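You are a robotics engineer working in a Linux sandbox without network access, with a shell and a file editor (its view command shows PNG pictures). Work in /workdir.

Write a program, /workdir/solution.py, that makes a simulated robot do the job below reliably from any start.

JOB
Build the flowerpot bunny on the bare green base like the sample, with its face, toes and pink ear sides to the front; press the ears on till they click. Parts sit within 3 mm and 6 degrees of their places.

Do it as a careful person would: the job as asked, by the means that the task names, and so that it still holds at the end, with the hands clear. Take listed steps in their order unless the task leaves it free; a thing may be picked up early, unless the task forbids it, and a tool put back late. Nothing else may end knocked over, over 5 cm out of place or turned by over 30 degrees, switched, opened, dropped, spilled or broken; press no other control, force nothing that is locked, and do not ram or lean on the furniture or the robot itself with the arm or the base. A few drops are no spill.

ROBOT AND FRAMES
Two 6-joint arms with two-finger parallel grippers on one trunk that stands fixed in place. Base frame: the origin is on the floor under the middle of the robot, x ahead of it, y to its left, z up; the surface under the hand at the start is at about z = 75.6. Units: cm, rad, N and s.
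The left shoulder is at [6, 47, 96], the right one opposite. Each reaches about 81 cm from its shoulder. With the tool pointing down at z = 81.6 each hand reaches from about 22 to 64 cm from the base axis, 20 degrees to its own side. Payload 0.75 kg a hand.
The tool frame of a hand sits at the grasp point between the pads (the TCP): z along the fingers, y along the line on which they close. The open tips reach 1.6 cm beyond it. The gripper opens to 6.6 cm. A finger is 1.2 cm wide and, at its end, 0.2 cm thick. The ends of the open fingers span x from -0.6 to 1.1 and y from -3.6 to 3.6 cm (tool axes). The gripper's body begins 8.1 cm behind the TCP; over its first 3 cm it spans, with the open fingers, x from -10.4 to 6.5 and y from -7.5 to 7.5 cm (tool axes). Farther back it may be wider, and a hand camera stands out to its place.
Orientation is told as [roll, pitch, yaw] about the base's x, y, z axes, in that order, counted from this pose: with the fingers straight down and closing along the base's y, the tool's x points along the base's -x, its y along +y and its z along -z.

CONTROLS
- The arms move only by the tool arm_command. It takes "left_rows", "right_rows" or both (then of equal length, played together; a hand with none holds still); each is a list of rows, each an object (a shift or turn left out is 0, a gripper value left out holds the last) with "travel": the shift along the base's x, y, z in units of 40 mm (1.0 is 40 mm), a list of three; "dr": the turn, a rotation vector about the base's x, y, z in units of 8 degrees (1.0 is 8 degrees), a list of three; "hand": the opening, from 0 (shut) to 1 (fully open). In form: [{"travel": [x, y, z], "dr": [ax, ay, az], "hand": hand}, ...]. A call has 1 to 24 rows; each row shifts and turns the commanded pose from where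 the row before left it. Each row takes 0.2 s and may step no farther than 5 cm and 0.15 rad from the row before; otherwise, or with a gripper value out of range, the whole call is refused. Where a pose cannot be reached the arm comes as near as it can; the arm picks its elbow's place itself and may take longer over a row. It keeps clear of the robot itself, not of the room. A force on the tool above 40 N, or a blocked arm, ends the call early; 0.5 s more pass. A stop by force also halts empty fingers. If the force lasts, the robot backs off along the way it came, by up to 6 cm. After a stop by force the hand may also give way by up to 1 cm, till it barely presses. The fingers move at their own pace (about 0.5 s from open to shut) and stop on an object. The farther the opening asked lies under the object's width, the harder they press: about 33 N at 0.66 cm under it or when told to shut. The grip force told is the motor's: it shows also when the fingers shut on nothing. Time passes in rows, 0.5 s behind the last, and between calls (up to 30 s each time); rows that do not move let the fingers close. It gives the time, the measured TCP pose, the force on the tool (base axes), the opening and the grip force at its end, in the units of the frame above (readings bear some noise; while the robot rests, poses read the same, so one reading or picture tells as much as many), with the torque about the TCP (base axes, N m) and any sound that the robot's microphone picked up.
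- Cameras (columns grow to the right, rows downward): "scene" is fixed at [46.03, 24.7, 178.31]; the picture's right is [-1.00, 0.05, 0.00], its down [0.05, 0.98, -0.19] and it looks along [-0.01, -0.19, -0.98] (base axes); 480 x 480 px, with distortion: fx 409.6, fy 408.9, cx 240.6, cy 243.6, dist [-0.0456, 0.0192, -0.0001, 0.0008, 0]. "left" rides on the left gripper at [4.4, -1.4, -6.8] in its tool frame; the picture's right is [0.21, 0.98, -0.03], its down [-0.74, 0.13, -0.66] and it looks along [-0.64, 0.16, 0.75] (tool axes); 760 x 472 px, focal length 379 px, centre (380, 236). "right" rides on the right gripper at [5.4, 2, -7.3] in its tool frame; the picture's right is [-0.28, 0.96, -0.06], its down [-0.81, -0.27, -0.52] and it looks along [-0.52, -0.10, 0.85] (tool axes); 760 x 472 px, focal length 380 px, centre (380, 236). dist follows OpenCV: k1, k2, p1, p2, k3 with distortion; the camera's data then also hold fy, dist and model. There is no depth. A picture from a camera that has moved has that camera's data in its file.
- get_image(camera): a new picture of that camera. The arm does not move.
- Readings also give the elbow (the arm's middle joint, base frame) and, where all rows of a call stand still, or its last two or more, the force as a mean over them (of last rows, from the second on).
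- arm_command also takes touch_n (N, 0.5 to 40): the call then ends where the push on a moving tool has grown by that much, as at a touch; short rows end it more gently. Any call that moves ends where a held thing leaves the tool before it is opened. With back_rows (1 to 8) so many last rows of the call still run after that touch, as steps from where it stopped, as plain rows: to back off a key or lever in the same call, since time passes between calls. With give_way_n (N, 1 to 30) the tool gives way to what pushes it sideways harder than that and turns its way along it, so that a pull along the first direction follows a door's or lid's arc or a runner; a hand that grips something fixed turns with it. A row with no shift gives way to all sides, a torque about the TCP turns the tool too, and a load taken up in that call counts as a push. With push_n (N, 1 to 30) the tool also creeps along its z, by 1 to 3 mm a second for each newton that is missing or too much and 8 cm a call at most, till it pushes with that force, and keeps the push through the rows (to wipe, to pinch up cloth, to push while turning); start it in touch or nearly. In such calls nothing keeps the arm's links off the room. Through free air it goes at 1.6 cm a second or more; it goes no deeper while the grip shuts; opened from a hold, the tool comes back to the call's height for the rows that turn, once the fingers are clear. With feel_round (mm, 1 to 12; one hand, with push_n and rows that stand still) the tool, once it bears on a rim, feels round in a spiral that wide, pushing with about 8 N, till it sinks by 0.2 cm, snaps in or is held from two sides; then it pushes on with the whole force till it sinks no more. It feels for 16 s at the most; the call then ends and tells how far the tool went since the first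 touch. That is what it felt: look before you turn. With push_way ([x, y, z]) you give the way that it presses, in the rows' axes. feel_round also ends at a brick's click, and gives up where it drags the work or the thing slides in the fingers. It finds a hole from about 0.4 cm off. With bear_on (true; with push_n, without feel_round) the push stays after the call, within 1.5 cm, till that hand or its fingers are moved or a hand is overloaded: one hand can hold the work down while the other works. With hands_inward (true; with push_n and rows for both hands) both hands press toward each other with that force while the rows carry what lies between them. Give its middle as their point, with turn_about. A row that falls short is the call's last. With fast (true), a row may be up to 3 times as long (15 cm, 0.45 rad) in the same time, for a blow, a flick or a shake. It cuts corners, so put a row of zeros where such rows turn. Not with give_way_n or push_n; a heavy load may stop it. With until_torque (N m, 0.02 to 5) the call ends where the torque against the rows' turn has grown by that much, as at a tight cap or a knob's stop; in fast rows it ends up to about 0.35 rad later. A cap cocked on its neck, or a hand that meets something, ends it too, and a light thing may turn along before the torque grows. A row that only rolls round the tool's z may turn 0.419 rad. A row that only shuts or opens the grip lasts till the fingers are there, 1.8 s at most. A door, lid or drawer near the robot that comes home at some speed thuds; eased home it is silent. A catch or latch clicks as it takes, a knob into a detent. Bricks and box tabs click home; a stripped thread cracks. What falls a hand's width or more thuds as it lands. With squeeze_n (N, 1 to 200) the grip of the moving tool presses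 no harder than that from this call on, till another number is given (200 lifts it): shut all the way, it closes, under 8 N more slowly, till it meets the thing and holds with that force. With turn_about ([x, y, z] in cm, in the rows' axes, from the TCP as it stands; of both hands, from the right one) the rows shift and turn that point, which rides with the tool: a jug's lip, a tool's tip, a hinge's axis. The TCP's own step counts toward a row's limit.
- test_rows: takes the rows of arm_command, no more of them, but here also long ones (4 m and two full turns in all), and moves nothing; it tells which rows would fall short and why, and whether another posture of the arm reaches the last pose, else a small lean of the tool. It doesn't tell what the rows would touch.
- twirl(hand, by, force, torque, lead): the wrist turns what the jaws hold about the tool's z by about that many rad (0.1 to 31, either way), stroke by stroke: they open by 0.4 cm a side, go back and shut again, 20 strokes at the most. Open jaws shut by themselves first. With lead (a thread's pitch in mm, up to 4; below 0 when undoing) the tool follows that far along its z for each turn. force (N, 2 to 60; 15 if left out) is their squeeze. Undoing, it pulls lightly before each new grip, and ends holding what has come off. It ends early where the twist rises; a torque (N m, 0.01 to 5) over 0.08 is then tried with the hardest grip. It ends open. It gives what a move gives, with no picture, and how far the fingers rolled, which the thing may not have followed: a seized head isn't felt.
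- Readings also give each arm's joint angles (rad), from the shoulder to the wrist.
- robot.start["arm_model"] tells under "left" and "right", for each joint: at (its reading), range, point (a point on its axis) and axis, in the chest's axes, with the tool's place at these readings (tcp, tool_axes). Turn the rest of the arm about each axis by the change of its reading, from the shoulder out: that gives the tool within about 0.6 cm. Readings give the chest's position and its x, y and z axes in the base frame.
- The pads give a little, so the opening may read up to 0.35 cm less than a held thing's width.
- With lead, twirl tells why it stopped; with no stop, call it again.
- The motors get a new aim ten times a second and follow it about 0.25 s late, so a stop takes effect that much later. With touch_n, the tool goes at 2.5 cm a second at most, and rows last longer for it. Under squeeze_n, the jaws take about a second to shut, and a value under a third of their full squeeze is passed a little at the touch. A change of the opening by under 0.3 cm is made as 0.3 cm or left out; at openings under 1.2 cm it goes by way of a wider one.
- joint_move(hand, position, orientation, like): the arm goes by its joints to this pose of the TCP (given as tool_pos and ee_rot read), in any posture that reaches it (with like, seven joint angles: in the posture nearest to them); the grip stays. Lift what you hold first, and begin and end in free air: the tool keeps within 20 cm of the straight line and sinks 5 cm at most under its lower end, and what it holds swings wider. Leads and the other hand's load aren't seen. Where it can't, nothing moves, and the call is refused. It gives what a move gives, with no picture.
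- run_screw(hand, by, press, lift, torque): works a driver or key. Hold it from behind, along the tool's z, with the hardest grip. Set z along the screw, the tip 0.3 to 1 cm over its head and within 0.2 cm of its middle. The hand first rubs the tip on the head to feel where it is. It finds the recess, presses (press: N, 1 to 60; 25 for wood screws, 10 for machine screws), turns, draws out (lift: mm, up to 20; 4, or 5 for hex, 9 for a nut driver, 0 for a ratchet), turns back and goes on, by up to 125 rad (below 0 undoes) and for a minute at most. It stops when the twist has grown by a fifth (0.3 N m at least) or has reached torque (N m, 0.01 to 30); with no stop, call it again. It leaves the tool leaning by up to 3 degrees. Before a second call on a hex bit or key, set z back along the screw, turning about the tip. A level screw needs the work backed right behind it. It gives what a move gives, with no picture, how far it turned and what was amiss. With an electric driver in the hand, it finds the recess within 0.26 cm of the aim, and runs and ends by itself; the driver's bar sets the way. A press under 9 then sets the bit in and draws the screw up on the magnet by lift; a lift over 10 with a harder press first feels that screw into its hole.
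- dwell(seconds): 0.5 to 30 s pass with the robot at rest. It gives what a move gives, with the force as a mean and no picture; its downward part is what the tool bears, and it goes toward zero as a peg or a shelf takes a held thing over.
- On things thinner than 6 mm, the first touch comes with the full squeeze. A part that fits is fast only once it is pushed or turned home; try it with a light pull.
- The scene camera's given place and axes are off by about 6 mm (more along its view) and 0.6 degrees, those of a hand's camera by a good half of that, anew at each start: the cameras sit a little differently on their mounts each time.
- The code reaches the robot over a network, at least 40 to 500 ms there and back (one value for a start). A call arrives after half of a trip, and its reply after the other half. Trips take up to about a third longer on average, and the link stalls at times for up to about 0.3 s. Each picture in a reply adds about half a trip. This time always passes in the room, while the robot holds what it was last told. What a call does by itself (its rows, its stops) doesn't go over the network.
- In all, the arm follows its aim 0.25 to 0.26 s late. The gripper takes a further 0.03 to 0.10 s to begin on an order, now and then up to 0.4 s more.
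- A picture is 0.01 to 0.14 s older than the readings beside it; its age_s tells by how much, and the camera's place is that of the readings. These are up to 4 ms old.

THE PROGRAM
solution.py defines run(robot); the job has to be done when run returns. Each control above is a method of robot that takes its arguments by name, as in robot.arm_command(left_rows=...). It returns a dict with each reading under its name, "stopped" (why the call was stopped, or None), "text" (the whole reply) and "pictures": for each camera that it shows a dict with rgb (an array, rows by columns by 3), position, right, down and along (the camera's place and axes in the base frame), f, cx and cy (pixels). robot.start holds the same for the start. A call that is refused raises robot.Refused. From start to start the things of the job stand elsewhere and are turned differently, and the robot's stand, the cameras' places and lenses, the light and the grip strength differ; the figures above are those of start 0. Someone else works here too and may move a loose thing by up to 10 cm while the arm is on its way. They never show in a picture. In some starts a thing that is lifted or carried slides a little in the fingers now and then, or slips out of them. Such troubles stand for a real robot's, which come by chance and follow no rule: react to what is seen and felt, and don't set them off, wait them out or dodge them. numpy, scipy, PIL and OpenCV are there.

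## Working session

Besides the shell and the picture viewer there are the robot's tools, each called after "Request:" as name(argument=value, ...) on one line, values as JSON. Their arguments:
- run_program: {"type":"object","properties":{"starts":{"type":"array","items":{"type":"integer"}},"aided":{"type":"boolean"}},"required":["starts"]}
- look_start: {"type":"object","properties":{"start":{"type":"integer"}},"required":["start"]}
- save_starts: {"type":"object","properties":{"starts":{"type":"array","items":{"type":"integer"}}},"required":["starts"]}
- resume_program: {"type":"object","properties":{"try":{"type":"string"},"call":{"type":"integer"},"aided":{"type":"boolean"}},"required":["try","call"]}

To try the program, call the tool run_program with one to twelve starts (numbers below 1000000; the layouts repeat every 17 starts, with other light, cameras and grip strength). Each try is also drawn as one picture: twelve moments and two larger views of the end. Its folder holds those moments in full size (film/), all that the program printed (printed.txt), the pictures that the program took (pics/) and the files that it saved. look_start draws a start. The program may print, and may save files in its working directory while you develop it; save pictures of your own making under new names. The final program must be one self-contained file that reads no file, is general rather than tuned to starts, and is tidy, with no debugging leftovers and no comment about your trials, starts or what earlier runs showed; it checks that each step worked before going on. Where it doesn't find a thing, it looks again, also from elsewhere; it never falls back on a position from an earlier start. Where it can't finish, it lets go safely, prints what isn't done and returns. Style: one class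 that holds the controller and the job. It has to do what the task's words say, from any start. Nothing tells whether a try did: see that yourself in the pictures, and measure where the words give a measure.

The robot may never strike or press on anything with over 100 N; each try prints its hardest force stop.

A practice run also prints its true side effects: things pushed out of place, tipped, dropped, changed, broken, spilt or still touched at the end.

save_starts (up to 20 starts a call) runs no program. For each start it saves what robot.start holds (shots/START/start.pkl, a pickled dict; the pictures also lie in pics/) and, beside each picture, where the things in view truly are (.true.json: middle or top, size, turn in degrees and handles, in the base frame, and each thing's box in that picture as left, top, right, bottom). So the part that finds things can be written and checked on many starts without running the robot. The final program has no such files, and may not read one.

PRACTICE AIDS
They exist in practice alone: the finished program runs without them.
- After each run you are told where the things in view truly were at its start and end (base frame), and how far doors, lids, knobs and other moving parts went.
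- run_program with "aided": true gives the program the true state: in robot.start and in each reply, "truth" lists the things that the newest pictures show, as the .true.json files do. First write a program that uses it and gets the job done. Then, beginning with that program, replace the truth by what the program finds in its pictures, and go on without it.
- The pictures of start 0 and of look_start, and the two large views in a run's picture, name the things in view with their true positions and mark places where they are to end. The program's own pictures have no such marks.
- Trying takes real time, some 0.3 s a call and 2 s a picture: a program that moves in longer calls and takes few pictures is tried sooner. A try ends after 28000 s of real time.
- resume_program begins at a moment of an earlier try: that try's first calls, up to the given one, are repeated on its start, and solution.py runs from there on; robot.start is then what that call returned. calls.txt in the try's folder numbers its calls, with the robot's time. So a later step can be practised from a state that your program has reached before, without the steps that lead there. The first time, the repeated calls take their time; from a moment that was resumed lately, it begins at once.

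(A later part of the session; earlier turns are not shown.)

```bash
cd /workdir && wc -l src/*.py && cat src/a_geometry.py src/c_calibration.py src/d_models.py
```

```text
  143 src/a_geometry.py
  133 src/c_calibration.py
  101 src/d_models.py
  227 src/e_vision.py
   69 src/f_grips.py
  140 src/m_motion.py
  105 src/n_seeing.py
  286 src/o_survey.py
  156 src/p_planning.py
  439 src/r_job.py
 1799 total
"""Builds the flowerpot bunny on its green base with two soft arms and their hand cameras.

Lengths are in cm and angles in rad. A pose is a 4 x 4 matrix; most helpers also take stacks of them.
"""
import itertools
from types import SimpleNamespace as Record

import cv2
import numpy as np
from scipy import ndimage, sparse
from scipy.sparse.csgraph import connected_components
from scipy.spatial import ConvexHull
from scipy.spatial.transform import Rotation

# ---------------------------------------------------------------- poses

X, Y, Z = np.eye(3)


def norm(v):
    return np.linalg.norm(v, axis=-1)


def unit(v):
    return v / np.maximum(norm(v), 1e-9)[..., None]


def shift(p):
    p = np.asarray(p, float)
    pose = np.tile(np.eye(4), p.shape[:-1] + (1, 1))
    pose[..., :3, 3] = p
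    return pose


def turn(v):
    v = np.asarray(v, float)
    pose = shift(0 * v)
    pose[..., :3, :3] = Rotation.from_rotvec(v.reshape(-1, 3)).as_matrix().reshape(v.shape + (3,))
    return pose


def about(axis, angle):
    return turn(np.multiply.outer(angle, axis))


def turn_of(pose):
    return Rotation.from_matrix(pose[..., :3, :3]).as_rotvec()


def yaw_of(pose):
    return np.arctan2(pose[1, 0], pose[0, 0])


def inverse(pose):
    back = shift(0 * pose[..., :3, 3])
    back[..., :3, :3] = pose[..., :3, :3].swapaxes(-1, -2)
    return back @ shift(-pose[..., :3, 3])


def carry(pose, points):
    """Points given in a pose's frame, in the frame that the pose is given in."""
    origin = pose[..., :3, 3] if np.ndim(points) == 1 else pose[..., None, :3, 3]
    return np.asarray(points) @ pose[..., :3, :3].swapaxes(-1, -2) + origin


def nudge(pose, step):
    """The pose shifted by step[:3] and turned about its own origin by step[3:]."""
    step = np.asarray(step, float)
    moved = turn(step[..., 3:]) @ pose
    moved[..., :3, 3] = pose[..., :3, 3] + step[..., :3]
    return moved


def step_between(a, b):
    return np.concatenate([b[..., :3, 3] - a[..., :3, 3], turn_of(b @ inverse(a))], -1)


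def frame(axes, origin):
    pose = shift(origin)
    pose[:3, :3] = Rotation.from_matrix(np.transpose(axes)).as_matrix()
    return pose


def grid(*ranges):
    return np.stack(np.meshgrid(*ranges, indexing="ij"), -1).reshape(-1, len(ranges))


# ---------------------------------------------------------------- the arms

SIDES = {"left": 1, "right": -1}
UPPER_ARM, FOREARM, HAND = np.array([5.955, 0, 30]), 30.0, 19.974
JOINTS = [0, 1, 3, 4, 5, 6]
SHOULDER = np.array([6.0, 47.0, 96.0])
STIFFNESS = np.array([100, 200, 225, 55, 70, 11]) * 100
SAG = np.array([0, 0.421, 0.34, 1.45, 1.22, 0]) * 1e-3
STICTION, LOADED_STICTION = np.array([[4.2, 0, 7.6, 2.1, 1.7, 5.4], [0, 0.26, 0, 0, 0, 0]]) * 1e-3


def links(arm, q):
    """Poses of the elbow and of the tool at the joint angles q."""
    q = np.moveaxis(q, -1, 0)
    elbow = arm.root @ about(Z, -arm.side * q[0]) @ about(Y, q[1]) @ shift(UPPER_ARM) @ about(Y, q[2])
    wrist = elbow @ shift(FOREARM * Z) @ about(Z, -arm.side * q[3]) @ about(Y, q[4]) @ about(Z, -arm.side * q[5])
    return elbow, wrist @ shift(HAND * Z)


def tool_at(arm, q):
    return links(arm, q)[1]


def jacobian(arm, q):
    return step_between(tool_at(arm, q), tool_at(arm, q + 1e-5 * np.eye(6))).T / 1e-5


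def joints_for(arm, tool):
    """Joint angles, elbow up, for a tool pose; out of reach the arm comes out stretched."""
    tool = inverse(arm.root) @ tool
    wrist = carry(tool, -HAND * Z)
    upper, crook = norm(UPPER_ARM), np.arctan2(UPPER_ARM[0], UPPER_ARM[2])
    bend = np.arccos(np.clip((norm(wrist) ** 2 - upper ** 2 - FOREARM ** 2) / (2 * upper * FOREARM), -1, 0.99))
    swing = np.arctan2(wrist[..., 1], wrist[..., 0])
    lean = (np.arctan2(norm(wrist[..., :2]), wrist[..., 2]) - crook
            - np.arctan2(FOREARM * np.sin(bend), upper + FOREARM * np.cos(bend)))
    rest = about(Y, -lean - bend - crook) @ about(Z, -swing) @ tool
    return np.stack([-arm.side * swing, lean, bend + crook, -arm.side * np.arctan2(rest[..., 1, 2], rest[..., 0, 2]),
                     np.arccos(np.clip(rest[..., 2, 2], -1, 1)),
                     -arm.side * np.arctan2(rest[..., 2, 1], -rest[..., 2, 0])], -1)


def joint_steps(arm, start, goal, stride):
    """Even steps through joint space, each moving the tool by a stride at most."""
    tools = tool_at(arm, np.linspace(start, goal, 9))
    steps = 8 * step_between(tools[:-1], tools[1:])
    count = int(max(norm(steps[:, :3]).max() / stride, norm(steps[:, 3:]).max() / 0.14))
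    return np.linspace(start, goal, count + 2)[1:]


def lead(arm, q, heading):
    """How far each joint's command has to run ahead of it, against the arm's weight and the joint's friction."""
    elbow, tool = links(arm, q + 1e-5 * np.eye(7, 6))
    height = 0.35 * elbow[:, 2, 3] + 0.6 * carry(tool, -HAND * Z)[:, 2] + 0.3 * tool[:, 2, 3]
    load = (height[:6] - height[6]) / 1e-5
    return SAG * load + (STICTION + LOADED_STICTION * abs(load)) * heading

# ---------------------------------------------------------------- calibration
# An arm's errors are its joints' offsets, its camera's slip on the bracket and the skew of its root.

ERROR_SPREAD = np.array([0.02] * 3 + [0.07] * 3 + [0.02] * 3 + [0.005] * 3 + [0.1] * 3 + [0.006, 0.006, 1e-4])
ERRORS = len(ERROR_SPREAD)


def camera_pose(picture):
    return frame([picture["right"], picture["down"], picture["along"]], picture["position"])


def camera_at(arm, reading, error):
    """The true camera pose at some joint readings, given the arm's errors."""
    skewed = Record(side=arm.side, root=nudge(arm.plain.root, error[..., 12:]))
    return tool_at(skewed, reading + error[..., :6]) @ nudge(arm.bracket, error[..., 6:12])


def amend(arms, changes):
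    for arm, change in zip(arms, np.split(changes, 2)):
        arm.error = arm.error + change
        arm.root = nudge(arm.plain.root, arm.error[12:])


def project(view, points):
    local = carry(inverse(view.camera), points)
    return view.focal * local[..., :2] / np.maximum(local[..., 2:], 1e-3) + view.centre


def pixel_slopes(view, points):
    """How the pixels of points move as the points move: a 2 x 3 matrix for each."""
    local = carry(inverse(view.camera), points)
    depth = np.maximum(local[:, 2, None, None], 0.5)
    axes = view.camera[:3, :3].T
    return view.focal / depth * (axes[:2] - local[:, :2, None] / depth * axes[2])


def on_level(view, pixels, height):
    """Where the rays through pixels meet a level plane."""
    rays = np.c_[(pixels - view.centre) / view.focal, np.ones(len(pixels))] @ view.camera[:3, :3].T
    return view.camera[:3, 3] + rays * (height - view.camera[2, 3]) / rays[:, 2:]


def table_features(view, height):
    """Pixels and descriptors of features, taken from the picture as it would look from straight above."""
    fine = 14
    chart = np.array([[1 / fine, 0, 20], [0, -1 / fine, 60], [0, 0, height], [0, 0, 1]])
    lens = np.array([[view.focal, 0, view.centre[0]], [0, view.focal, view.centre[1]], [0, 0, 1]])
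    warp = lens @ inverse(view.camera)[:3] @ chart
    size = (70 * fine, 120 * fine)
    grey = cv2.GaussianBlur(cv2.cvtColor(view.rgb, cv2.COLOR_RGB2GRAY), (0, 0), 0.7)
    flat = cv2.warpPerspective(grey, warp, size, flags=cv2.WARP_INVERSE_MAP | cv2.INTER_LINEAR,
                               borderMode=cv2.BORDER_REPLICATE)
    usable = cv2.erode(view.free, np.ones((15, 15)), borderValue=0)
    usable = cv2.warpPerspective(usable, warp, size, flags=cv2.WARP_INVERSE_MAP)
    spots, looks = cv2.SIFT_create(4000, contrastThreshold=0.01).detectAndCompute(flat, usable)
    if not spots:
        return np.zeros((0, 2)), np.zeros((0, 128))
    pixels = np.array([(*spot.pt, 1) for spot in spots]) @ warp.T
    keep = (pixels[:, 2] > 0) & np.array([spot.size < 14 for spot in spots])
    return pixels[keep, :2] / pixels[keep, 2:], unit(np.sqrt(looks[keep]))


def feature_tracks(views, height):
    """Pixels of the features that three or more views share: views x features x 2, NaN where unseen."""
    pixels, looks = zip(*[table_features(view, height) for view in views])
    places = [on_level(view, spots, height) for view, spots in zip(views, pixels)]
    first = np.cumsum([0, *map(len, pixels)])
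    pairs = []
    for a, b in itertools.combinations([i for i, spots in enumerate(pixels) if len(spots) > 20], 2):
        unlike = 1 - looks[a] @ looks[b].T
        best, (least, second) = unlike.argmin(1), np.partition(unlike, 1)[:, :2].T
        here = np.flatnonzero((least < 0.65 * second) & (norm(places[a] - places[b][best]) < 12))
        here = here[unlike[:, best[here]].argmin(0) == here]
        if len(here) >= 14:
            rays = [(pixels[i][k] - views[i].centre) / views[i].focal for i, k in ((a, here), (b, best[here]))]
            agree = cv2.findEssentialMat(*rays, np.eye(3), cv2.RANSAC, 0.999, 1 / views[a].focal)[1]
            if agree is not None and np.count_nonzero(agree) >= 12:
                pairs += [(first[a] + k, first[b] + best[k]) for k in here[agree.ravel() > 0]]
    graph = sparse.coo_matrix((np.ones(len(pairs)), np.reshape(pairs, (-1, 2)).T), shape=(first[-1],) * 2)
    count, track = connected_components(graph, directed=False)
    tracks = np.full((len(views), count, 2), np.nan)
    tracks[np.repeat(range(len(views)), np.diff(first)), track] = np.vstack(pixels)
    sightings = np.isfinite(tracks[..., 0]).sum(0)
    return tracks[:, (sightings >= 3) & (sightings > 0.8 * np.bincount(track))]


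def calibrate(arms, views, height):
    """Bundle adjustment of both arms' errors.

    Returns the table's height, some points that surely lie on it and a square root of the errors' covariance.
    """
    tracks = feature_tracks(views, height)
    seen = np.isfinite(tracks[..., 0])
    points = np.nanmedian([on_level(view, pixels, height) for view, pixels in zip(views, tracks)], 0)
    spread = np.r_[ERROR_SPREAD, ERROR_SPREAD, np.full(6 * len(views), 5e-4)]
    errors = np.zeros(len(spread))
    for lap in range(24):
        misses, by_point, by_camera = [], [], []
        by_error = np.zeros((len(views), 6, len(errors)))
        for i, view in enumerate(views):
            mine = np.eye(ERRORS, len(errors), ERRORS * (view.arm is arms[1]))
            mine[:6] += np.eye(6, len(errors), 2 * ERRORS + 6 * i)
            view.camera = camera_at(view.arm, view.reading, view.arm.error + mine @ errors)
            varied = camera_at(view.arm, view.reading, view.arm.error + mine @ errors + 1e-5 * np.eye(ERRORS))
            by_error[i] = step_between(view.camera, varied).T / 1e-5 @ mine
            slopes = pixel_slopes(view, points)
            misses.append(np.nan_to_num(tracks[i] - project(view, points)))
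            by_point.append(slopes)
            by_camera.append(np.dstack([-slopes, np.cross(slopes, (points - view.camera[:3, 3])[:, None])]))
        trust = seen / np.hypot(1, norm(misses) / max(0.5, 30 * 0.7 ** lap))
        weight = trust[..., None, None] / 0.3
        misses, by_point, by_camera = weight * np.expand_dims(misses, 3), weight * by_point, weight * by_camera
        level = 1.0 if lap < 4 else 0.0
        give = np.linalg.inv((by_point.swapaxes(2, 3) @ by_point).sum(0) + np.diag([0.01, 0.01, 0.01 + level]))
        pull = (by_point.swapaxes(2, 3) @ misses).sum(0) + level * ((height - points) * Z)[..., None]
        coupling = np.dstack(by_point.swapaxes(2, 3) @ by_camera) @ np.vstack(by_error)
        stiffness = (by_error.swapaxes(1, 2) @ (by_camera.swapaxes(2, 3) @ by_camera).sum(1) @ by_error).sum(0)
        stiffness += np.diag(spread ** -2) - np.vstack(coupling).T @ np.vstack(give @ coupling)
        force = (by_error.swapaxes(1, 2) @ (by_camera.swapaxes(2, 3) @ misses).sum(1)).sum(0)
        force -= (errors / spread ** 2)[:, None] + np.vstack(coupling).T @ np.vstack(give @ pull)
        change = np.linalg.solve(stiffness, force)
        errors += change[:, 0]
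        points += np.clip(give @ (pull - coupling @ change), -10, 10)[..., 0]
    amend(arms, errors[:2 * ERRORS])
    points = points[((trust > 0.7).sum(0) >= 3) & (abs(points[:, 2] - height) < 3)]
    company = abs(points[:, 2:] - points[:, 2]) < 0.15
    if company.sum(1).max(initial=0) < 20:
        raise Setback("the pictures of the table do not match up")
    top = points[company[company.sum(1).argmax()]]
    print('cal', tracks.shape[1], errors[12:18].round(3), errors[30:36].round(3), errors[36:].std().round(5))  # DEV
    return (top[:, 2].mean(), np.delete(top[:, :2], ConvexHull(top[:, :2]).vertices, 0),
            np.linalg.cholesky(np.linalg.inv(stiffness)[:2 * ERRORS, :2 * ERRORS]))

# ---------------------------------------------------------------- shapes of the things
# A thing is a set of convex pieces. Its origin lies under its middle and its front faces -y.

WHITE, GREEN, BLUE, ORANGE = (235, 228, 215), (140, 185, 100), (155, 185, 225), (230, 130, 50)
WOOD, PINE, PINK, DARK, HOLE = (200, 155, 95), (230, 200, 135), (220, 140, 160), (35, 30, 28), (45, 28, 24)
FOLIAGE = (90, 140, 60)  # takes up room but has no fixed outline


def circle(corners):
    return about(Z, np.arange(corners) * 2 * np.pi / corners)[:, :2, 0]


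SQUARE, ROUND = grid([-1, 1], [-1, 1]), circle(40)


def loft(rings, at=(0, 0, 0), section=ROUND):
    """Corner points of a stack of rings, each given as (height, radius) or (height, x radius, y radius)."""
    return np.vstack([np.c_[section * ring[1:], np.full(len(section), ring[0])] for ring in rings]) + at


def bead(radii, pose):
    return carry(pose, loft([(np.cos(a), np.sin(a)) for a in np.linspace(0.15, np.pi - 0.15, 8)])[::2] * radii)


def spot(radius, at):
    return loft([(-1 / 200, radius), (1 / 200, radius)], at)


def plate(outline, front, back):
    """Corner points of an upright plate whose outline is given as (height, half width)."""
    return np.array([(side * half, y, z) for z, half in outline for side in (-1, 1) for y in (front, back)])


def mirrored(colour, points):
    return [(colour, points), (colour, points * [-1, 1, 1])]


def oval(power):
    return np.sign(ROUND) * abs(ROUND) ** power


def on_face(swing, rise, depth=2.485):
    return shift(1.9 * Z) @ about(Z, swing) @ about(X, -rise) @ shift(-depth * Y)


PIECES = {
    "base": [(GREEN, loft([(0, 5.49), (1.45 - 1 / 20, 5.49), (1.45, 5.49 - 1 / 20)])),
             (WOOD, loft([(1.45, 0.371), (9.07, 0.371), (9.234, 0.23)], (0, 1.145, 0))),
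             *mirrored(WOOD, loft([(1.45, 0.255, 0.745), (2.00, 0.255, 0.745), (2.17, 0.21, 0.69)],
                                  (1.523, -3.425, 0), SQUARE)),
             ((35, 50, 25), spot(0.40, (4.20, -0.74, 1.45)))],
    "paw": [(WHITE, loft([(0, 1.11, 1.62), (1.03, 1.11, 1.62), (1.28, 1.03, 1.50), (1.406, 0.89, 1.33)],
                         section=oval(0.85))),
            (PINK, spot(0.492, (0, 0.294, 1.406))), (PINK, spot(0.195, (0, -0.852, 1.406))),
            *mirrored(PINK, spot(0.195, (0.479, -0.611, 1.406)))],
    "pot": [(WHITE, loft([(0, 2.76), (1.08, 2.76)])), (WHITE, loft([(1.08, 2.60), (4.951, 1.90)])),
            (HOLE, spot(0.42, (0, 0, 4.951)))],
    "ruff": [(BLUE, np.r_[loft([(0.157, 2.384), (0.728, 2.384)], section=circle(84)), loft([(0, 1.75), (0.87, 1.75)])]),
             (HOLE, spot(0.50, (0, 0, 0.87)))],
    "head": [(WHITE, loft([(z, np.sqrt(2.478 ** 2 - (z - 1.897) ** 2)) for z in np.linspace(0, 3.80, 16)])),
             *mirrored(WOOD, loft([(3.80, 0.185), (4.46, 0.185), (4.565, 0.11)], (1.00, 0, 0))),
             *mirrored(DARK, bead((0.21, 0.05, 0.24), on_face(0.379, 0.245))),
             *mirrored(PINK, bead((0.36, 0.05, 0.264), on_face(0.659, -0.115))),
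             (PINK, bead((0.34, 0.194, 0.19), on_face(0, -0.033)))],
    "ear": [(WHITE, plate([(0, 0.50), (1, 0.675), (2, 0.80), (3, 0.865), (4, 0.785), (4.55, 0.664), (5.19, 0.42),
                           (5.56, 0.06)], -0.459, 0.459)),
            (PINK, plate([(1.06, 0.30), (2, 0.43), (3, 0.50), (4, 0.426), (4.60, 0.25), (4.83, 0.09)],
                         -0.459 - 1 / 50, -0.459))],
    "carrot": [(ORANGE, loft([(0, 0.255), (0.20, 0.36), (2, 0.36)])),
               (ORANGE, loft([(0.55, 1 / 4), (2.46, 0.645), (3.58, 0.755), (4.34, 0.735), (4.63, 0.455)])),
               (FOLIAGE, loft([(4.63, 0.25), (5.7, 0.7), (6.09, 0.55)], section=circle(8)))],
    "holder": [(PINE, loft([(0, 6.20, 1.91), (1.53, 6.20, 1.91)], section=SQUARE))],
    "room for ears": [(FOLIAGE, loft([(0, 6.8, 2.5), (7.2, 6.8, 2.5)], section=SQUARE))],
    "plinth": [(WOOD, loft([(0, 5.70), (2.05, 5.70)], section=SQUARE))],
}
FLOOR, DOWEL = 1.46, np.array([0, 1.145, 0])
SEATS = [("paw", (1.523, -3.425, FLOOR)), ("paw", (-1.523, -3.425, FLOOR)), ("carrot", (4.2, -0.74, 0.46)),
         ("pot", DOWEL + FLOOR * Z), ("ruff", DOWEL + 6.41 * Z), ("head", DOWEL + 7.26 * Z),
         ("ear", DOWEL + (1, 0, 11.08)), ("ear", DOWEL + (-1, 0, 11.08))]
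PIECES["sample"] = PIECES["plinth"] + [(colour, points + at + 2.15 * Z) for kind, at in [("base", 0), *SEATS]
                                       for colour, points in PIECES[kind][:2]]
FINGER = np.array([(-0.18, 0.01, 1.66), (0.81, 0.01, 1.66), (-0.18, 0.2, 1.66), (0.81, 0.2, 1.66),
                   (-2.557, 0.657, -5), (1.857, 0.657, -5), (-2.67, 2.55, -5), (2.14, 3.142, -5)])
PIECES["jaws"] = [(DARK, (FINGER + 3.3 * Y) * [1, side, 1]) for side in (1, -1)]
# The paint that tells front from back: its colour, the way it faces, spots that bear it and plain spots beside them.
MARKS = {"head": (DARK, -Y, on_face([0.38, -0.38], 0.245)[:, :3, 3], on_face([0.1, -0.1], 0.3)[:, :3, 3]),
         "ear": (PINK, -Y, grid([0], [-0.48], [1.6, 4.2]), grid([0], [-0.48], [0.5, 5.15])),
         "paw": (PINK, Z, grid([0.479, -0.479], [-0.611], [1.42]), grid([0.45, -0.45], [0.95], [1.42]))}

# The ways in which a thing can lie, as turns from upright: the usual way, two that suit a bare table, and others.
RESTS = {"base": [0 * X], "sample": [0 * X], "holder": [0 * X], "ruff": [0 * X], "carrot": [1.48 * X],
         "paw": [0 * X, np.pi / 2 * Y, np.pi * Y], "pot": [0 * X, 1.79 * X, np.pi * X],
         "ear": [0 * X, np.pi / 2 * X, -np.pi / 2 * X, 1.25 * X, 1.9 * X, np.pi / 2 * Y],
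         "head": [0 * X, 1.3 * X, -1.3 * X, 0.9 * X, 1.75 * X, 2.2 * X, 2.665 * X]}
# How many turns about its own axis leave a thing's outline much the same.
LOOKALIKES = {"base": 24, "sample": 12, "holder": 1, "ruff": 3, "carrot": 1, "paw": 2, "pot": 1, "ear": 2, "head": 16}

# The turns, in degrees, under which a thing that lies in its usual way is looked for.
YAWS = {"base": [0], "sample": range(0, 360, 30), "holder": range(0, 180, 10), "ruff": [0], "pot": [0], "head": [0],
        "carrot": range(0, 360, 15), "paw": range(0, 180, 45), "ear": range(0, 180, 15)}
```

```bash
cd /workdir && cat src/e_vision.py src/f_grips.py src/m_motion.py
```

```text
def tint(rgb):
    """A colour as redness, yellowness and a weak term for its lightness."""
    red, green, blue = np.moveaxis(np.asarray(rgb, np.float32), -1, 0)
    top = np.maximum(np.maximum(red, green), blue) + 40
    return np.stack([(red - green) / top, ((red + green) / 2 - blue) / top, 0.22 * np.log(top / 255)], -1)


def looks_of(colours):
    """The tints of paints in plain light, in glare and in shade."""
    colours = np.array(colours)
    return tint(np.stack([colours, np.minimum(1.4 * colours + 40, 255), colours * [0.6, 0.55, 0.45]], -2))


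def unlikeness(tints, looks):
    return np.min([norm(tints - looks[..., k, :]) + odd for k, odd in enumerate((0, 0.05, 0.1))], 0)


def white_balance(views):
    """Gains that make a camera's bright, pale pixels grey."""
    colours = np.vstack([view.rgb[::4, ::4].reshape(-1, 3) for view in views] + [(200, 200, 200)]).astype(np.float32)
    pale = colours[(colours.max(1) < 245) & (colours.min(1) > np.maximum(150, 0.7 * colours.max(1)))]
    return np.median(pale.mean(1, keepdims=True) / pale, 0)


def shape_of(pieces):
    """The edges of convex pieces with the faces beside them, and the planes that bound each piece."""
    edges, hulls, first = [], [], 0
    for index, (colour, points) in enumerate(pieces):
        hull = ConvexHull(points)
        face, corner = np.nonzero(hull.neighbors > np.arange(len(hull.neighbors))[:, None])
        normals = hull.equations[np.c_[face, hull.neighbors[face, corner]], :3]
        ends = hull.simplices[face[:, None], (corner[:, None] + [1, 2]) % 3] + first
        bend = (normals[:, 0] * normals[:, 1]).sum(1)
        sharp = (bend < 0.8) & (hull.volume > 4)
        edges.append([a[(bend < 0.99999) & (colour != FOLIAGE)] for a in (ends, normals, sharp, np.full(len(face), index))])
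        planes = hull.equations[np.unique(np.round(hull.equations[:, :3] * 5), axis=0, return_index=True)[1]]
        hulls.append(Record(planes=planes, points=points))
        first += len(points)
    ends, normals, sharp, piece = map(np.concatenate, zip(*edges))
    return Record(points=np.vstack([points for _, points in pieces]), ends=ends, normals=normals, sharp=sharp,
                  piece=piece, hulls=hulls, looks=looks_of([colour for colour, _ in pieces]),
                  middles=np.array([points.mean(0) for _, points in pieces]),
                  radii=np.array([norm(points - points.mean(0)).max() for _, points in pieces]))


SHAPES = {kind: shape_of(pieces) for kind, pieces in PIECES.items()}
SHAPES["ruff"].points[:168, :2] *= np.tile([1, 0.994, 0.974, 0.94, 0.974, 0.994], 28)[:, None]  # its scallops
JAWS = [shape_of([(DARK, points * [1, side, 1]) for points in (FINGER, grid([-3.3, 2.5], [0.8, 3], [-7, -4.8]))])
        for side in (1, -1)]
PALM = shape_of([(DARK, grid([-3.3, 2.6], [-7.5, 7.5], [-10, -6.5])), (DARK, grid([-3.5, 2], [-3, 3], [-23, -10])),
                 (DARK, grid([-11.7, -3.5], [-2.3, 2.3], [-13.5, -9.2]))])
SLEEVE = shape_of([(DARK, grid([-3, 3], [-3, 3], [-3, FOREARM]))])


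# ---------------------------------------------------------------- fitting shapes to pictures

def arm_blockers(arm, q, width):
    """What of an arm can stand in a camera's way, as (shape, pose, margin)."""
    elbow, tool = links(arm, q)
    jaws = [(jaw, tool @ shift(side * width / 2 * Y), 0.12) for jaw, side in zip(JAWS, (1, -1))]
    return jaws + [(PALM, tool, 0.0), (SLEEVE, elbow, 0.0)]


def free_pixels(view):
    free = np.ones(view.rgb.shape[:2], np.uint8)
    for shape, pose, _ in view.blockers:
        for hull in shape.hulls:
            points = carry(pose, hull.points)
            points = points[carry(inverse(view.camera), points)[:, 2] > 0.5]
            if len(points) > 2:
                cv2.fillConvexPoly(free, cv2.convexHull(project(view, points).astype(np.int32)), 0)
    return cv2.erode(free, np.ones((9, 9)))


def hidden(eye, points, blockers, owners=None):
    """Which points the blockers hide from the eye; owners names the first blocker's piece that each lies on."""
    lost = np.zeros(len(points), bool)
    for rank, (shape, pose, margin) in enumerate(blockers):
        back = np.linalg.inv(pose)
        start, stops = carry(back, eye), carry(back, points)
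        towards = shape.middles - start
        grazed = norm(towards) ** 2 - (unit(stops - start) @ towards.T) ** 2 < (shape.radii + margin) ** 2
        if rank == 0 and owners is not None:
            grazed[range(len(points)), owners] = False
        for index in np.flatnonzero(grazed.any(0)):
            near, planes = grazed[:, index] & ~lost, shape.hulls[index].planes
            slope = (stops[near] - start) @ planes[:, :3].T + 1e-12
            crossing = (margin - planes[:, :3] @ start - planes[:, 3]) / slope
            lost[near] = np.where(slope < 0, crossing, 0).max(1) < np.where(slope > 0, crossing, 1).min(1)
    return lost


def outline(view, shape, pose, blockers, spacing=3.0):
    """Visible points on a shape's edges, with their pixels and the outward direction in the picture."""
    eye = view.camera[:3, 3]
    sight = carry(np.linalg.inv(pose), eye) - shape.points[shape.ends[:, 0]]
    facing = np.einsum("efk,ek->ef", shape.normals, sight) > 0
    rim = facing[:, 0] != facing[:, 1]
    edge = np.flatnonzero(rim | (facing[:, 0] & shape.sharp))
    corners = carry(pose, shape.points)[shape.ends[edge]]
    along = project(view, corners[:, 1]) - project(view, corners[:, 0])
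    reach = np.r_[0, np.cumsum(np.minimum(norm(along), 600))]
    which, part = np.divmod(np.interp(np.arange(0.5, reach[-1], spacing), reach, range(len(reach))), 1)
    which = which.astype(int)
    points = corners[which, 0] + part[:, None] * (corners[which, 1] - corners[which, 0])
    pixels = project(view, points)
    keep = (abs(pixels - view.centre) < view.centre - 4).all(1) & ((points - eye) @ view.camera[:3, 2] > 1)
    keep[keep] = ~hidden(eye, points[keep], [(shape, pose, -0.03), *blockers], shape.piece[edge[which[keep]]])
    edge, points, across = edge[which[keep]], points[keep], unit(along[which[keep], ::-1] * [1, -1])
    slope = np.einsum("ni,nik->nk", across, pixel_slopes(view, points))
    middles = carry(pose, shape.middles)[shape.piece[edge]]
    outward = np.sign(((points - middles) * slope).sum(1))[:, None]
    return Record(points=points, pixels=pixels[keep], across=across * outward, slope=slope * outward,
                  edge=edge, part=part[keep],  # DEV
                  rim=rim[edge], piece=shape.piece[edge], looks=shape.looks[shape.piece[edge]])


def edges_near(view, line, reach):
    """The likeliest edges across each outline point: their distances in pixels, their worth and their polarity."""
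    steps = np.arange(-reach - 4, reach + 4.1, 0.5)
    spots = (line.pixels[:, None] + steps[:, None] * line.across[:, None]).astype(np.float32)
    aside = (1.2 * line.across[:, None, ::-1] * [1, -1]).astype(np.float32)
    strips = [cv2.remap(view.rgb, spots + k * aside, None, cv2.INTER_LINEAR, borderMode=cv2.BORDER_REPLICATE)
              * view.arm.balance for k in (-1, 0, 1)]
    colours = sum(strips) / 3
    jump = norm(ndimage.gaussian_filter1d(colours, 1.3, axis=1, order=1)) * 2
    drift = norm(ndimage.gaussian_filter1d(strips[2] - strips[0], 1.3, axis=1)) / 2.4
    tints = tint(colours)
    unlike = unlikeness(tints, line.looks[:, None])
    inner, outer = unlike[:, :-8], unlike[:, 8:]
    before, peak, after = jump[:, 3:-5], jump[:, 4:-4], jump[:, 5:-3]
    faint = 1.5 + 0.025 * colours[:, 4:-4].max(2)
    worth = ((peak > before) & (peak >= after)) * peak ** 2 / (peak ** 2 + faint ** 2 + 4 * drift[:, 4:-4] ** 2)
    worth *= np.where(line.rim[:, None], np.exp(-2 * inner ** 2) * (0.55 + 0.45 * np.tanh((outer - inner) / 0.1)),
                      0.5 * np.exp(-8 * np.maximum(inner, outer) ** 2))
    offset = steps[4:-4] + 0.25 * (after - before) / np.maximum(2 * peak - before - after, 1e-3)
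    polarity = np.tanh((tints[:, :-8, 2] - tints[:, 8:, 2]) / 0.2)
    best = np.argsort(-worth, 1)[:, :2 + int(reach) // 5]
    return [np.take_along_axis(a, best, 1) for a in (np.clip(offset, -99, 99), worth, polarity)]


def settle(design, offsets, worth, prior, steps, widths):
    """Moves trial steps onto the edges by soft assignment; returns the best step and each edge's share in it."""
    for width in widths:
        width = np.reshape(width, (-1, 1, 1))
        match = worth * np.exp(-0.5 * ((offsets - (steps @ design.T)[..., None]) / width) ** 2)
        share = match / (match.sum(2, keepdims=True) + 0.15) / np.maximum(width, 1) ** 2
        stiffness = (design.T * share.sum(2)[:, None]) @ design + np.eye(len(prior))
        steps = np.linalg.solve(stiffness, ((share * offsets).sum(2) @ design - prior)[..., None])[..., 0]
    best = np.argmax(np.log(match.sum(2) + 0.15).sum(1) - 2 * ((steps + prior) ** 2).sum(1))
    return steps[best], match[best], stiffness[best]


def leeway(pose, pivot, spreads):
    """Steps in a thing's own axes for shifts along and turns about the axes of a pivot pose."""
    local = inverse(pose) @ pivot
    axes = local[:3, :3]
    return np.block([[axes, np.cross(local[:3, 3], axes.T).T], [0 * axes, axes]]) * spreads


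def support(lines, thing=None, view=None):
    """The share of the outlines, of one thing or view or of all, that the pictures bear out."""
    met = [a.met[a.rim] for a in lines if (thing is None or a.thing is thing) and view in (None, a.view)]
    return sum(map(np.sum, met)) / (sum(map(len, met)) + 8)


def refuted(lines, thing, least):
    """Whether enough of a thing's outline is in sight to tell that the pictures do not bear it out."""
    return sum(a.rim.sum() for a in lines if a.thing is thing) > 40 and support(lines, thing) < least


def evidence(lines):
    return sum((line.met[line.rim] - 0.15).sum() for line in lines)


# ---------------------------------------------------------------- finding things

TILE = 10.0
PALETTE = looks_of([WHITE, GREEN, BLUE, ORANGE, PINE])
COMPASS = circle(12)


def rim_map(view, paint):
    """For each outward direction, how well each pixel of the halved picture passes for the rim of a paint."""
    if paint not in view.rims:
        colours = cv2.pyrDown(view.rgb) * view.arm.balance
        unlike = unlikeness(tint(colours), PALETTE[paint])
        down, right = np.gradient(colours, axis=(0, 1))
        xx, xy, yy = [np.einsum("ijk,ijk->ij", a, b) for a, b in ((right, right), (right, down), (down, down))]
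        faint = (3 + 0.05 * colours.max(2)) ** 2
        layers = []
        for x, y in COMPASS.tolist():
            jump = x * x * xx + 2 * x * y * xy + y * y * yy
            inner, outer = [np.roll(unlike, (round(k * y), round(k * x)), (0, 1)) for k in (1.6, -1.6)]
            worth = jump / (faint + 4 * (xx + yy) - 3 * jump) * np.exp(-2 * inner ** 2)
            layers.append(worth * (0.55 + 0.45 * np.tanh((outer - inner) / 0.1)))
        view.rims[paint] = (255 * np.where(view.free[::2, ::2], layers, 0.15)).astype(np.uint8)
    return view.rims[paint]


def rim_match(view, shape, pose, offsets):
    """How well a shape's outline lies on edges of its paint, for each of many shifts of the pose."""
    spacing = view.focal * shape.radii.max() / norm(pose[:3, 3] - view.camera[:3, 3]) / 5
    line = outline(view, shape, pose, [], spacing)
    unlike = norm(line.looks[:, :1] - PALETTE[:, 0])
    paints = np.where(line.rim & (unlike.min(1) < 0.01), unlike.argmin(1), -1)
    lens = np.array([[view.focal, 0, view.centre[0] + 1], [0, view.focal, view.centre[1] + 1], [0, 0, 2]])
    lens = lens @ view.camera[:3, :3].T
    total = np.full(len(offsets), 0.15 * 4)
    for paint in set(paints) - {-1}:
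        layers, mine = rim_map(view, paint), paints == paint
        rays = np.float32(lens @ (line.points[mine] - view.camera[:3, 3]).T)[..., None] + np.float32(lens @ offsets.T)[:, None]
        column, row = (rays[:2] / np.maximum(rays[2], 1)).astype(np.int32)
        ways = (line.across[mine] @ COMPASS.T).argmax(1)[:, None]
        total += layers.take(np.ravel_multi_index((ways, row, column), layers.shape, "clip")).sum(0) / 255
    return total / (np.count_nonzero(paints >= 0) + 4)


def depth_outside(shape, points):
    return np.min([(points @ hull.planes[:, :3].T + hull.planes[:, 3]).max(-1) for hull in shape.hulls], 0)


def resting(kind, rest, scale):
    """The pose of a thing that lies over the origin, on the plane z = 0."""
    points = carry(turn(rest), SHAPES[kind].points * scale)
    return shift(-np.r_[(points.min(0) + points.max(0))[:2] / 2, points[:, 2].min()]) @ turn(rest)


# ---------------------------------------------------------------- grips and the room that a hand needs
# A ball is (x, y, z, radius, the gap that it likes to keep).

def finger_balls():
    depth, across = grid([0.1, 0.45, 0.85, 1.35, 2, 2.8, 3.8, 5, 6.4, 7.6], [0, 0.5, 1]).T
    radius = 0.1 + 0.16 * depth
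    x = (1 - across) * (-0.1 - 0.25 * depth) + across * (0.73 + 0.07 * depth)
    return np.c_[x, 0.1 + 0.26 * depth, 1.66 - depth, radius, 0.1 + 0.17 * depth]


FINGER_BALLS = finger_balls()
PALM_BALLS = np.vstack([grid([-1.8, 1.1], np.linspace(-6, 6, 7), [-8.4], [2.0], [1.5]),
                        grid([-0.7], [0], [-12, -15, -18, -21], [3.7], [1.5]),
                        grid([-5.5, -8, -10.2], [-0.8, 0.8], [-11.3], [2.5], [1.5]),
                        grid([3.5, 5.5], [0], [-10], [1.6], [1.5])])
FOREARM_BALLS = grid([0], [0], np.arange(9, 31, 3), [3.4], [2.0])
PINCH = np.array([0.31, 0, 1.16])
# Where each kind may be pinched: (y, z, turn from y to the closing line in degrees, width, drawback).
PINCHES = {"paw": [(0, 0.9, 90 * Z, 2.22, 0), (0, 0.9, 0 * Z, 3.24, 0.3), (0, 0.5, 0 * Z, 3.24, 0.6),
                   (0, 0.5, 90 * Z, 2.22, 0.6)],
           "carrot": [(0.1, 3.5, 90 * Z, 1.5, 0), (0.2, 0.8, 90 * Z, 0.72, 1.5)],
           "pot": [(0, 0.9, 90 * Z, 5.52, 0), (0, 2.4, 90 * Z, 4.85, 1)],
           "ruff": [(0, 0.8, way * Z, 4.72, 0) for way in range(0, 180, 15)],
           "head": [(0, 1.9, way * Z, 4.95, 0) for way in range(0, 180, 15)],
           "ear": [(0, 3.2, 0 * Z, 0.92, 0), *[(y, 3.0, 90 * Z, 1.73, 1.5) for y in (0.3, -0.3)],
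                   *[(y, 2.78, 90 * X, 5.56, 3) for y in (0.25, -0.25)]]}
ROUND_KINDS = ("pot", "ruff", "carrot")


def hand_balls(arm, *widths):
    """The balls of a hand with its fingers at each of some openings."""
    camera = np.r_[carry(nudge(arm.bracket, arm.error[6:12]), -0.9 * Z), 1.6, 1.5]
    finger = np.vstack([FINGER_BALLS + [0, min(width, OPEN) / 2, 0, 0, 0] for width in widths])
    return np.vstack([finger, finger * [1, -1, 1, 1, 1], PALM_BALLS, camera])


def grips_for(kind, scale):
    """Tool poses in the frame of a thing, with the width and the drawback of each."""
    leans = about(Y, np.radians(np.arange(0, 360, 10)))
    poses = [shift([0, y * scale, z * scale]) @ turn(np.radians(way)) @ about(Z, flip) @ leans @ shift(-PINCH)
             for y, z, way, _, _ in PINCHES[kind] for flip in (0, np.pi)]
    widths, drawbacks = np.repeat([pinch[3:] for pinch in PINCHES[kind]], 2 * len(leans), 0).T
    return np.vstack(poses), widths * scale, drawbacks


def approaches(kind, pose, grips):
    """Tool poses that lead to some grips on a thing, in a few variants, and the drawback of each variant.

    A hand that stands a little aside or askew pushes a slim thing into line as it shuts; the pot is alike all round.
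    """
    if kind == "pot":
        return pose @ about(Z, np.radians(range(0, 180, 15)))[:, None] @ grips, 0
    aside, askew = grid([0, -0.3, 0.3], [0, -0.25, 0.25, -0.5, 0.5] if kind in ("carrot", "ear") else [0]).T
    pinches = nudge(pose @ grips @ shift(PINCH + np.outer(aside, Y))[:, None], np.outer(askew, np.eye(6)[5])[:, None])
    return pinches @ shift(-PINCH), (2 * abs(aside) + 8 * abs(askew))[:, None]


def strain(q):
    """How badly a posture suits fine work: nearly stretched or folded, the wrist straight or at its stops."""
    ease = np.maximum(0, np.maximum([-1.2, -0.6, 1.1, -2.2, 0.65, -2.5] - q, q - [1.15, 0.9, 2.0, 2.2, 1.7, 2.5]))
    return np.where((ease < [0.25, 0.25, 0.5, 0.5, 0.35, 0.35]).all(-1), 6 * (ease ** 2).sum(-1), np.inf)


def crowding(gaps, wishes):
    """The cost of the tightest of some gaps, given the gap that each ball likes to keep."""
    tightness = np.maximum(0, (wishes - gaps) / (wishes + 0.1)).max(-1)
    return np.where(tightness < 1, 2 * tightness ** 2, 100 * tightness)

TABLE_GUESS = 75.6
AREA = (22, -58), (74, 52)
OPEN, THIN = 6.6, 1.2
TRUNK = 14, 105  # its front and its top
CLUTTER = 5  # the height up to which unknown things may lie on the table
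REGRIP = 1.5
MOST_STEPS, MOST_SETBACKS = 80, 14
MOST_SETBACKS = 7  # DEV
# How far above its seat a part passes the top of its peg, and how far above it the two begin to fit closely.
ENTRIES = {"paw": (0.72, 0.72), "carrot": (1.04, 1.04), "pot": (7.77, 3.2), "ruff": (2.76, 2.76), "head": (1.95, 1.95),
           "ear": (0.75, 0.75)}
# How far a seated part may shift, turn, rise and tilt.
LOOSE, SNUG = (0.08, 0.1, 0.03, 0.02), (0.03, 0.03, 0.03, 0.01)
CLOUD = 0.5 * np.vstack([np.eye(3), -np.eye(3)])
HAND_SPINE = np.array([(0, 0, -2), (0, 5, -8), (0, -5, -8), (3, 0, -8), (-8, 0, -11), (0, 0, -14), (0, 0, -20)])
SIZE_SPREAD = 0.04
VIEW_NOISE = np.array([0.03, 0.03, 0.03, 1e-3, 1e-3, 1e-3, 0.25])
SURE = 0.38  # the share of its outline that the pictures have to bear out for a part to count as found
SLACK = 0.12  # how far the two arms may disagree about a place
# Ever wider searches for a thing: the doubt about its pose, the reaches in pixels and the handicap.
SEARCHES = ((0.5, (4, 3), 0), (1, (16, 6, 3), 0.025), (3.5, (45, 16, 6, 3), 0.06))
REST = np.array([0.2, -0.1, 1.6, 0.0, 1.3, 0.0])
SURVEY = np.array([
    [0.3, 0.1, 1.4, -0.3, 1.5, -1.1], [0.3, 0.3, 1.2, -0.3, 1.8, -0.4], [0.5, 0.3, 1.3, -0.1, 1.1, -2.5],
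    [1.0, 0.5, 1.1, -0.9, 1.6, -2.3], [0.9, 0.5, 1.0, 0.0, 0.9, -1.9], [1.2, 0.2, 1.5, -0.7, 0.9, -1.9],
    [0.8, 0.3, 1.3, 0.7, 1.3, 0.7], [0.8, 0.4, 1.1, 0.4, 1.6, 1.0], [0.8, 0.3, 1.3, 0.6, 0.9, 1.6],
    [0.8, 0.0, 1.6, 0.2, 1.3, 2.0], [0.2, -0.2, 1.9, 0.7, 1.0, 2.2], [0.4, 0.1, 1.4, 0.2, 1.9, 0.6]])


class Setback(Exception):
    """A step did not come out as planned."""


class BunnyBuilder:
    def __init__(self, robot):
        self.robot = robot
        self.reply = robot.start
        self.random = np.random.default_rng(0)
        self.things, self.scale, self.table = [], 1.0, TABLE_GUESS
        self.arms = []
        for name, side in SIDES.items():
            model, picture = robot.start["arm_model"][name], robot.start["pictures"][name]
            tool = frame(model["tool_axes"], np.add(model["tcp"], robot.start["chest position"]))
            plain = Record(side=side, root=shift(SHOULDER * [1, side, 1]))
            self.arms.append(Record(
                **vars(plain), plain=plain, name=name, bracket=inverse(tool) @ camera_pose(picture),
                error=np.zeros(ERRORS), heading=np.zeros(6), aim=None, landings=0, load=None,
                balance=np.ones(3, np.float32)))
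        self.take_in(robot.start)

    # ------------------------------------------------------------ driving the arms

    def take_in(self, reply):
        """Notes a reply; the finer tool position sharpens the coarse joint readings."""
        self.reply = reply
        for arm in self.arms:
            if arm.load and arm.load.kind == "ear" and arm.load.goal:
                arm.load.clicked |= any(sound in str(reply.get("heard")) for sound in ("click", "snap"))
            q = np.array(reply[arm.name + "_joint angles"])[JOINTS]
            miss = reply[arm.name + "_tool_pos"] - tool_at(arm.plain, q)[:3, 3]
            arm.q = q + np.linalg.pinv(jacobian(arm, q)[:3]) @ miss + arm.error[:6]
            arm.tool = tool_at(arm, arm.q)
            arm.width, arm.squeeze = reply[arm.name + "_grip_width"], reply[arm.name + "_finger_force"]

    def command(self, arm, rows, **options):
        """Plays some rows; returns what cut them short, if anything, after which the commanded pose is unknown."""
        self.take_in(self.robot.arm_command(**{arm.name + "_rows": rows}, **options))
        trouble = self.reply["stopped"] or next((v for k, v in self.reply.items() if "out of reach" in k), None)
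        if trouble:
            arm.landings = 0
        return trouble

    def follow(self, arm, path, brace=0, heading=None):
        """Drives through a list of true joint angles, leading each joint by its sag, its stiction and a brace."""
        if not arm.landings:
            arm.aim = shift(0.4 * Z) @ tool_at(arm.plain, arm.q - arm.error[:6])
            arm.landings = 1
        rows = []
        for before, q in zip([arm.q, *path], path):
            moving = abs(q - before) > 7e-4
            arm.heading = np.where(moving, np.sign(q - before), arm.heading) if heading is None else heading
            aim = tool_at(arm.plain, q - arm.error[:6] + lead(arm, q, arm.heading) + brace)
            step = step_between(arm.aim, aim)
            count = int(max(norm(step[:3]) / 4.9, norm(step[3:]) / 0.148)) + 1
            rows += [{"travel": (step[:3] / count / 4).tolist(), "dr": np.degrees(step[3:] / count / 8).tolist()}] * count
            arm.aim = aim
        for first in range(0, len(rows), 24):
            trouble = self.command(arm, rows[first:first + 24])
            if trouble:
                raise Setback(f"the {arm.name} arm was held up: {trouble}")

    def land(self, arm):
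        """Corrects the belief about the commanded pose, which a stop resets, from where the arm rests in free air."""
        implied = tool_at(arm.plain, arm.q - arm.error[:6] + lead(arm, arm.q, arm.heading))
        arm.aim = nudge(arm.aim, step_between(arm.aim, implied) / min(arm.landings, 5))
        arm.landings += 1

    def glide(self, arm, goal, stride=1.5):
        """Moves the tool straight to a pose."""
        step = step_between(arm.tool, goal)
        count = int(max(norm(step[:3]) / stride, norm(step[3:]) / 0.08)) + 1
        path = joints_for(arm, nudge(arm.tool, np.outer(np.arange(1, count + 1) / count, step)))
        if abs(np.diff([arm.q, *path], axis=0)).max() > 1:
            raise Setback(f"the {arm.name} arm cannot reach straight on")
        self.follow(arm, [*path, path[-1]][:2 * count - 1])

    def creep(self, arm, goal, tolerance=0.12, point=PINCH):
        """Glides to a pose in free air, a few times if need be, learning the joints' sag, till a tool point is there."""
        for attempt in range(4):
            self.glide(arm, goal)
            miss = norm((carry(arm.tool, point) - carry(goal, point)) * [1, 1, 0.5])
            if miss > 0.4 and attempt:
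                raise Setback(f"something is in the {arm.name} hand's way")
            self.land(arm)
            if miss < tolerance * (1 + attempt / 4):
                break
        print('  creep', attempt + 1, miss.round(2))  # DEV

    def wiggle(self, arm, goal, height, radius):
        """Lowers the tool from a height onto a pose in a widening spiral, so that a part finds its peg or hole."""
        share = np.linspace(0, 1, 21)
        offsets = carry(about(Z, 5 * np.pi * share + self.random.uniform(0, 2 * np.pi)), radius * X)
        offsets *= np.r_[0.3 + 0.7 * share[:-1], 0][:, None]
        self.follow(arm, list(joints_for(arm, shift(offsets + np.outer(height * (1 - share ** 0.6), Z)) @ goal)))

    def bear(self, arm, q, point, force, aside):
        """Keeps a posture, held by its stiction, while a tool point bears down and the wrist alone shifts it aside."""
        places = carry(tool_at(arm, q + 1e-5 * np.eye(7, 6)), point)
        slopes = (places[:6] - places[6]) / 1e-5
        brace = -force * slopes[:, 2] / STIFFNESS
        brace[3:5] += np.linalg.lstsq(slopes[3:5].T, aside, rcond=0.1)[0]
        self.follow(arm, [q, q], brace, heading=np.eye(6)[1] * (force > 0))
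        print('  BEAR', force, np.round(aside, 3), (carry(arm.tool, point) - places[6]).round(3), self.reply[arm.name + '_contact_force'])  # DEV

    def set_fingers(self, arm, width, **options):
        rows = [{"hand": float(np.clip(width / OPEN, 0, 1))}, {}]
        if self.command(arm, rows, **options):
            self.command(arm, rows, **options)
```

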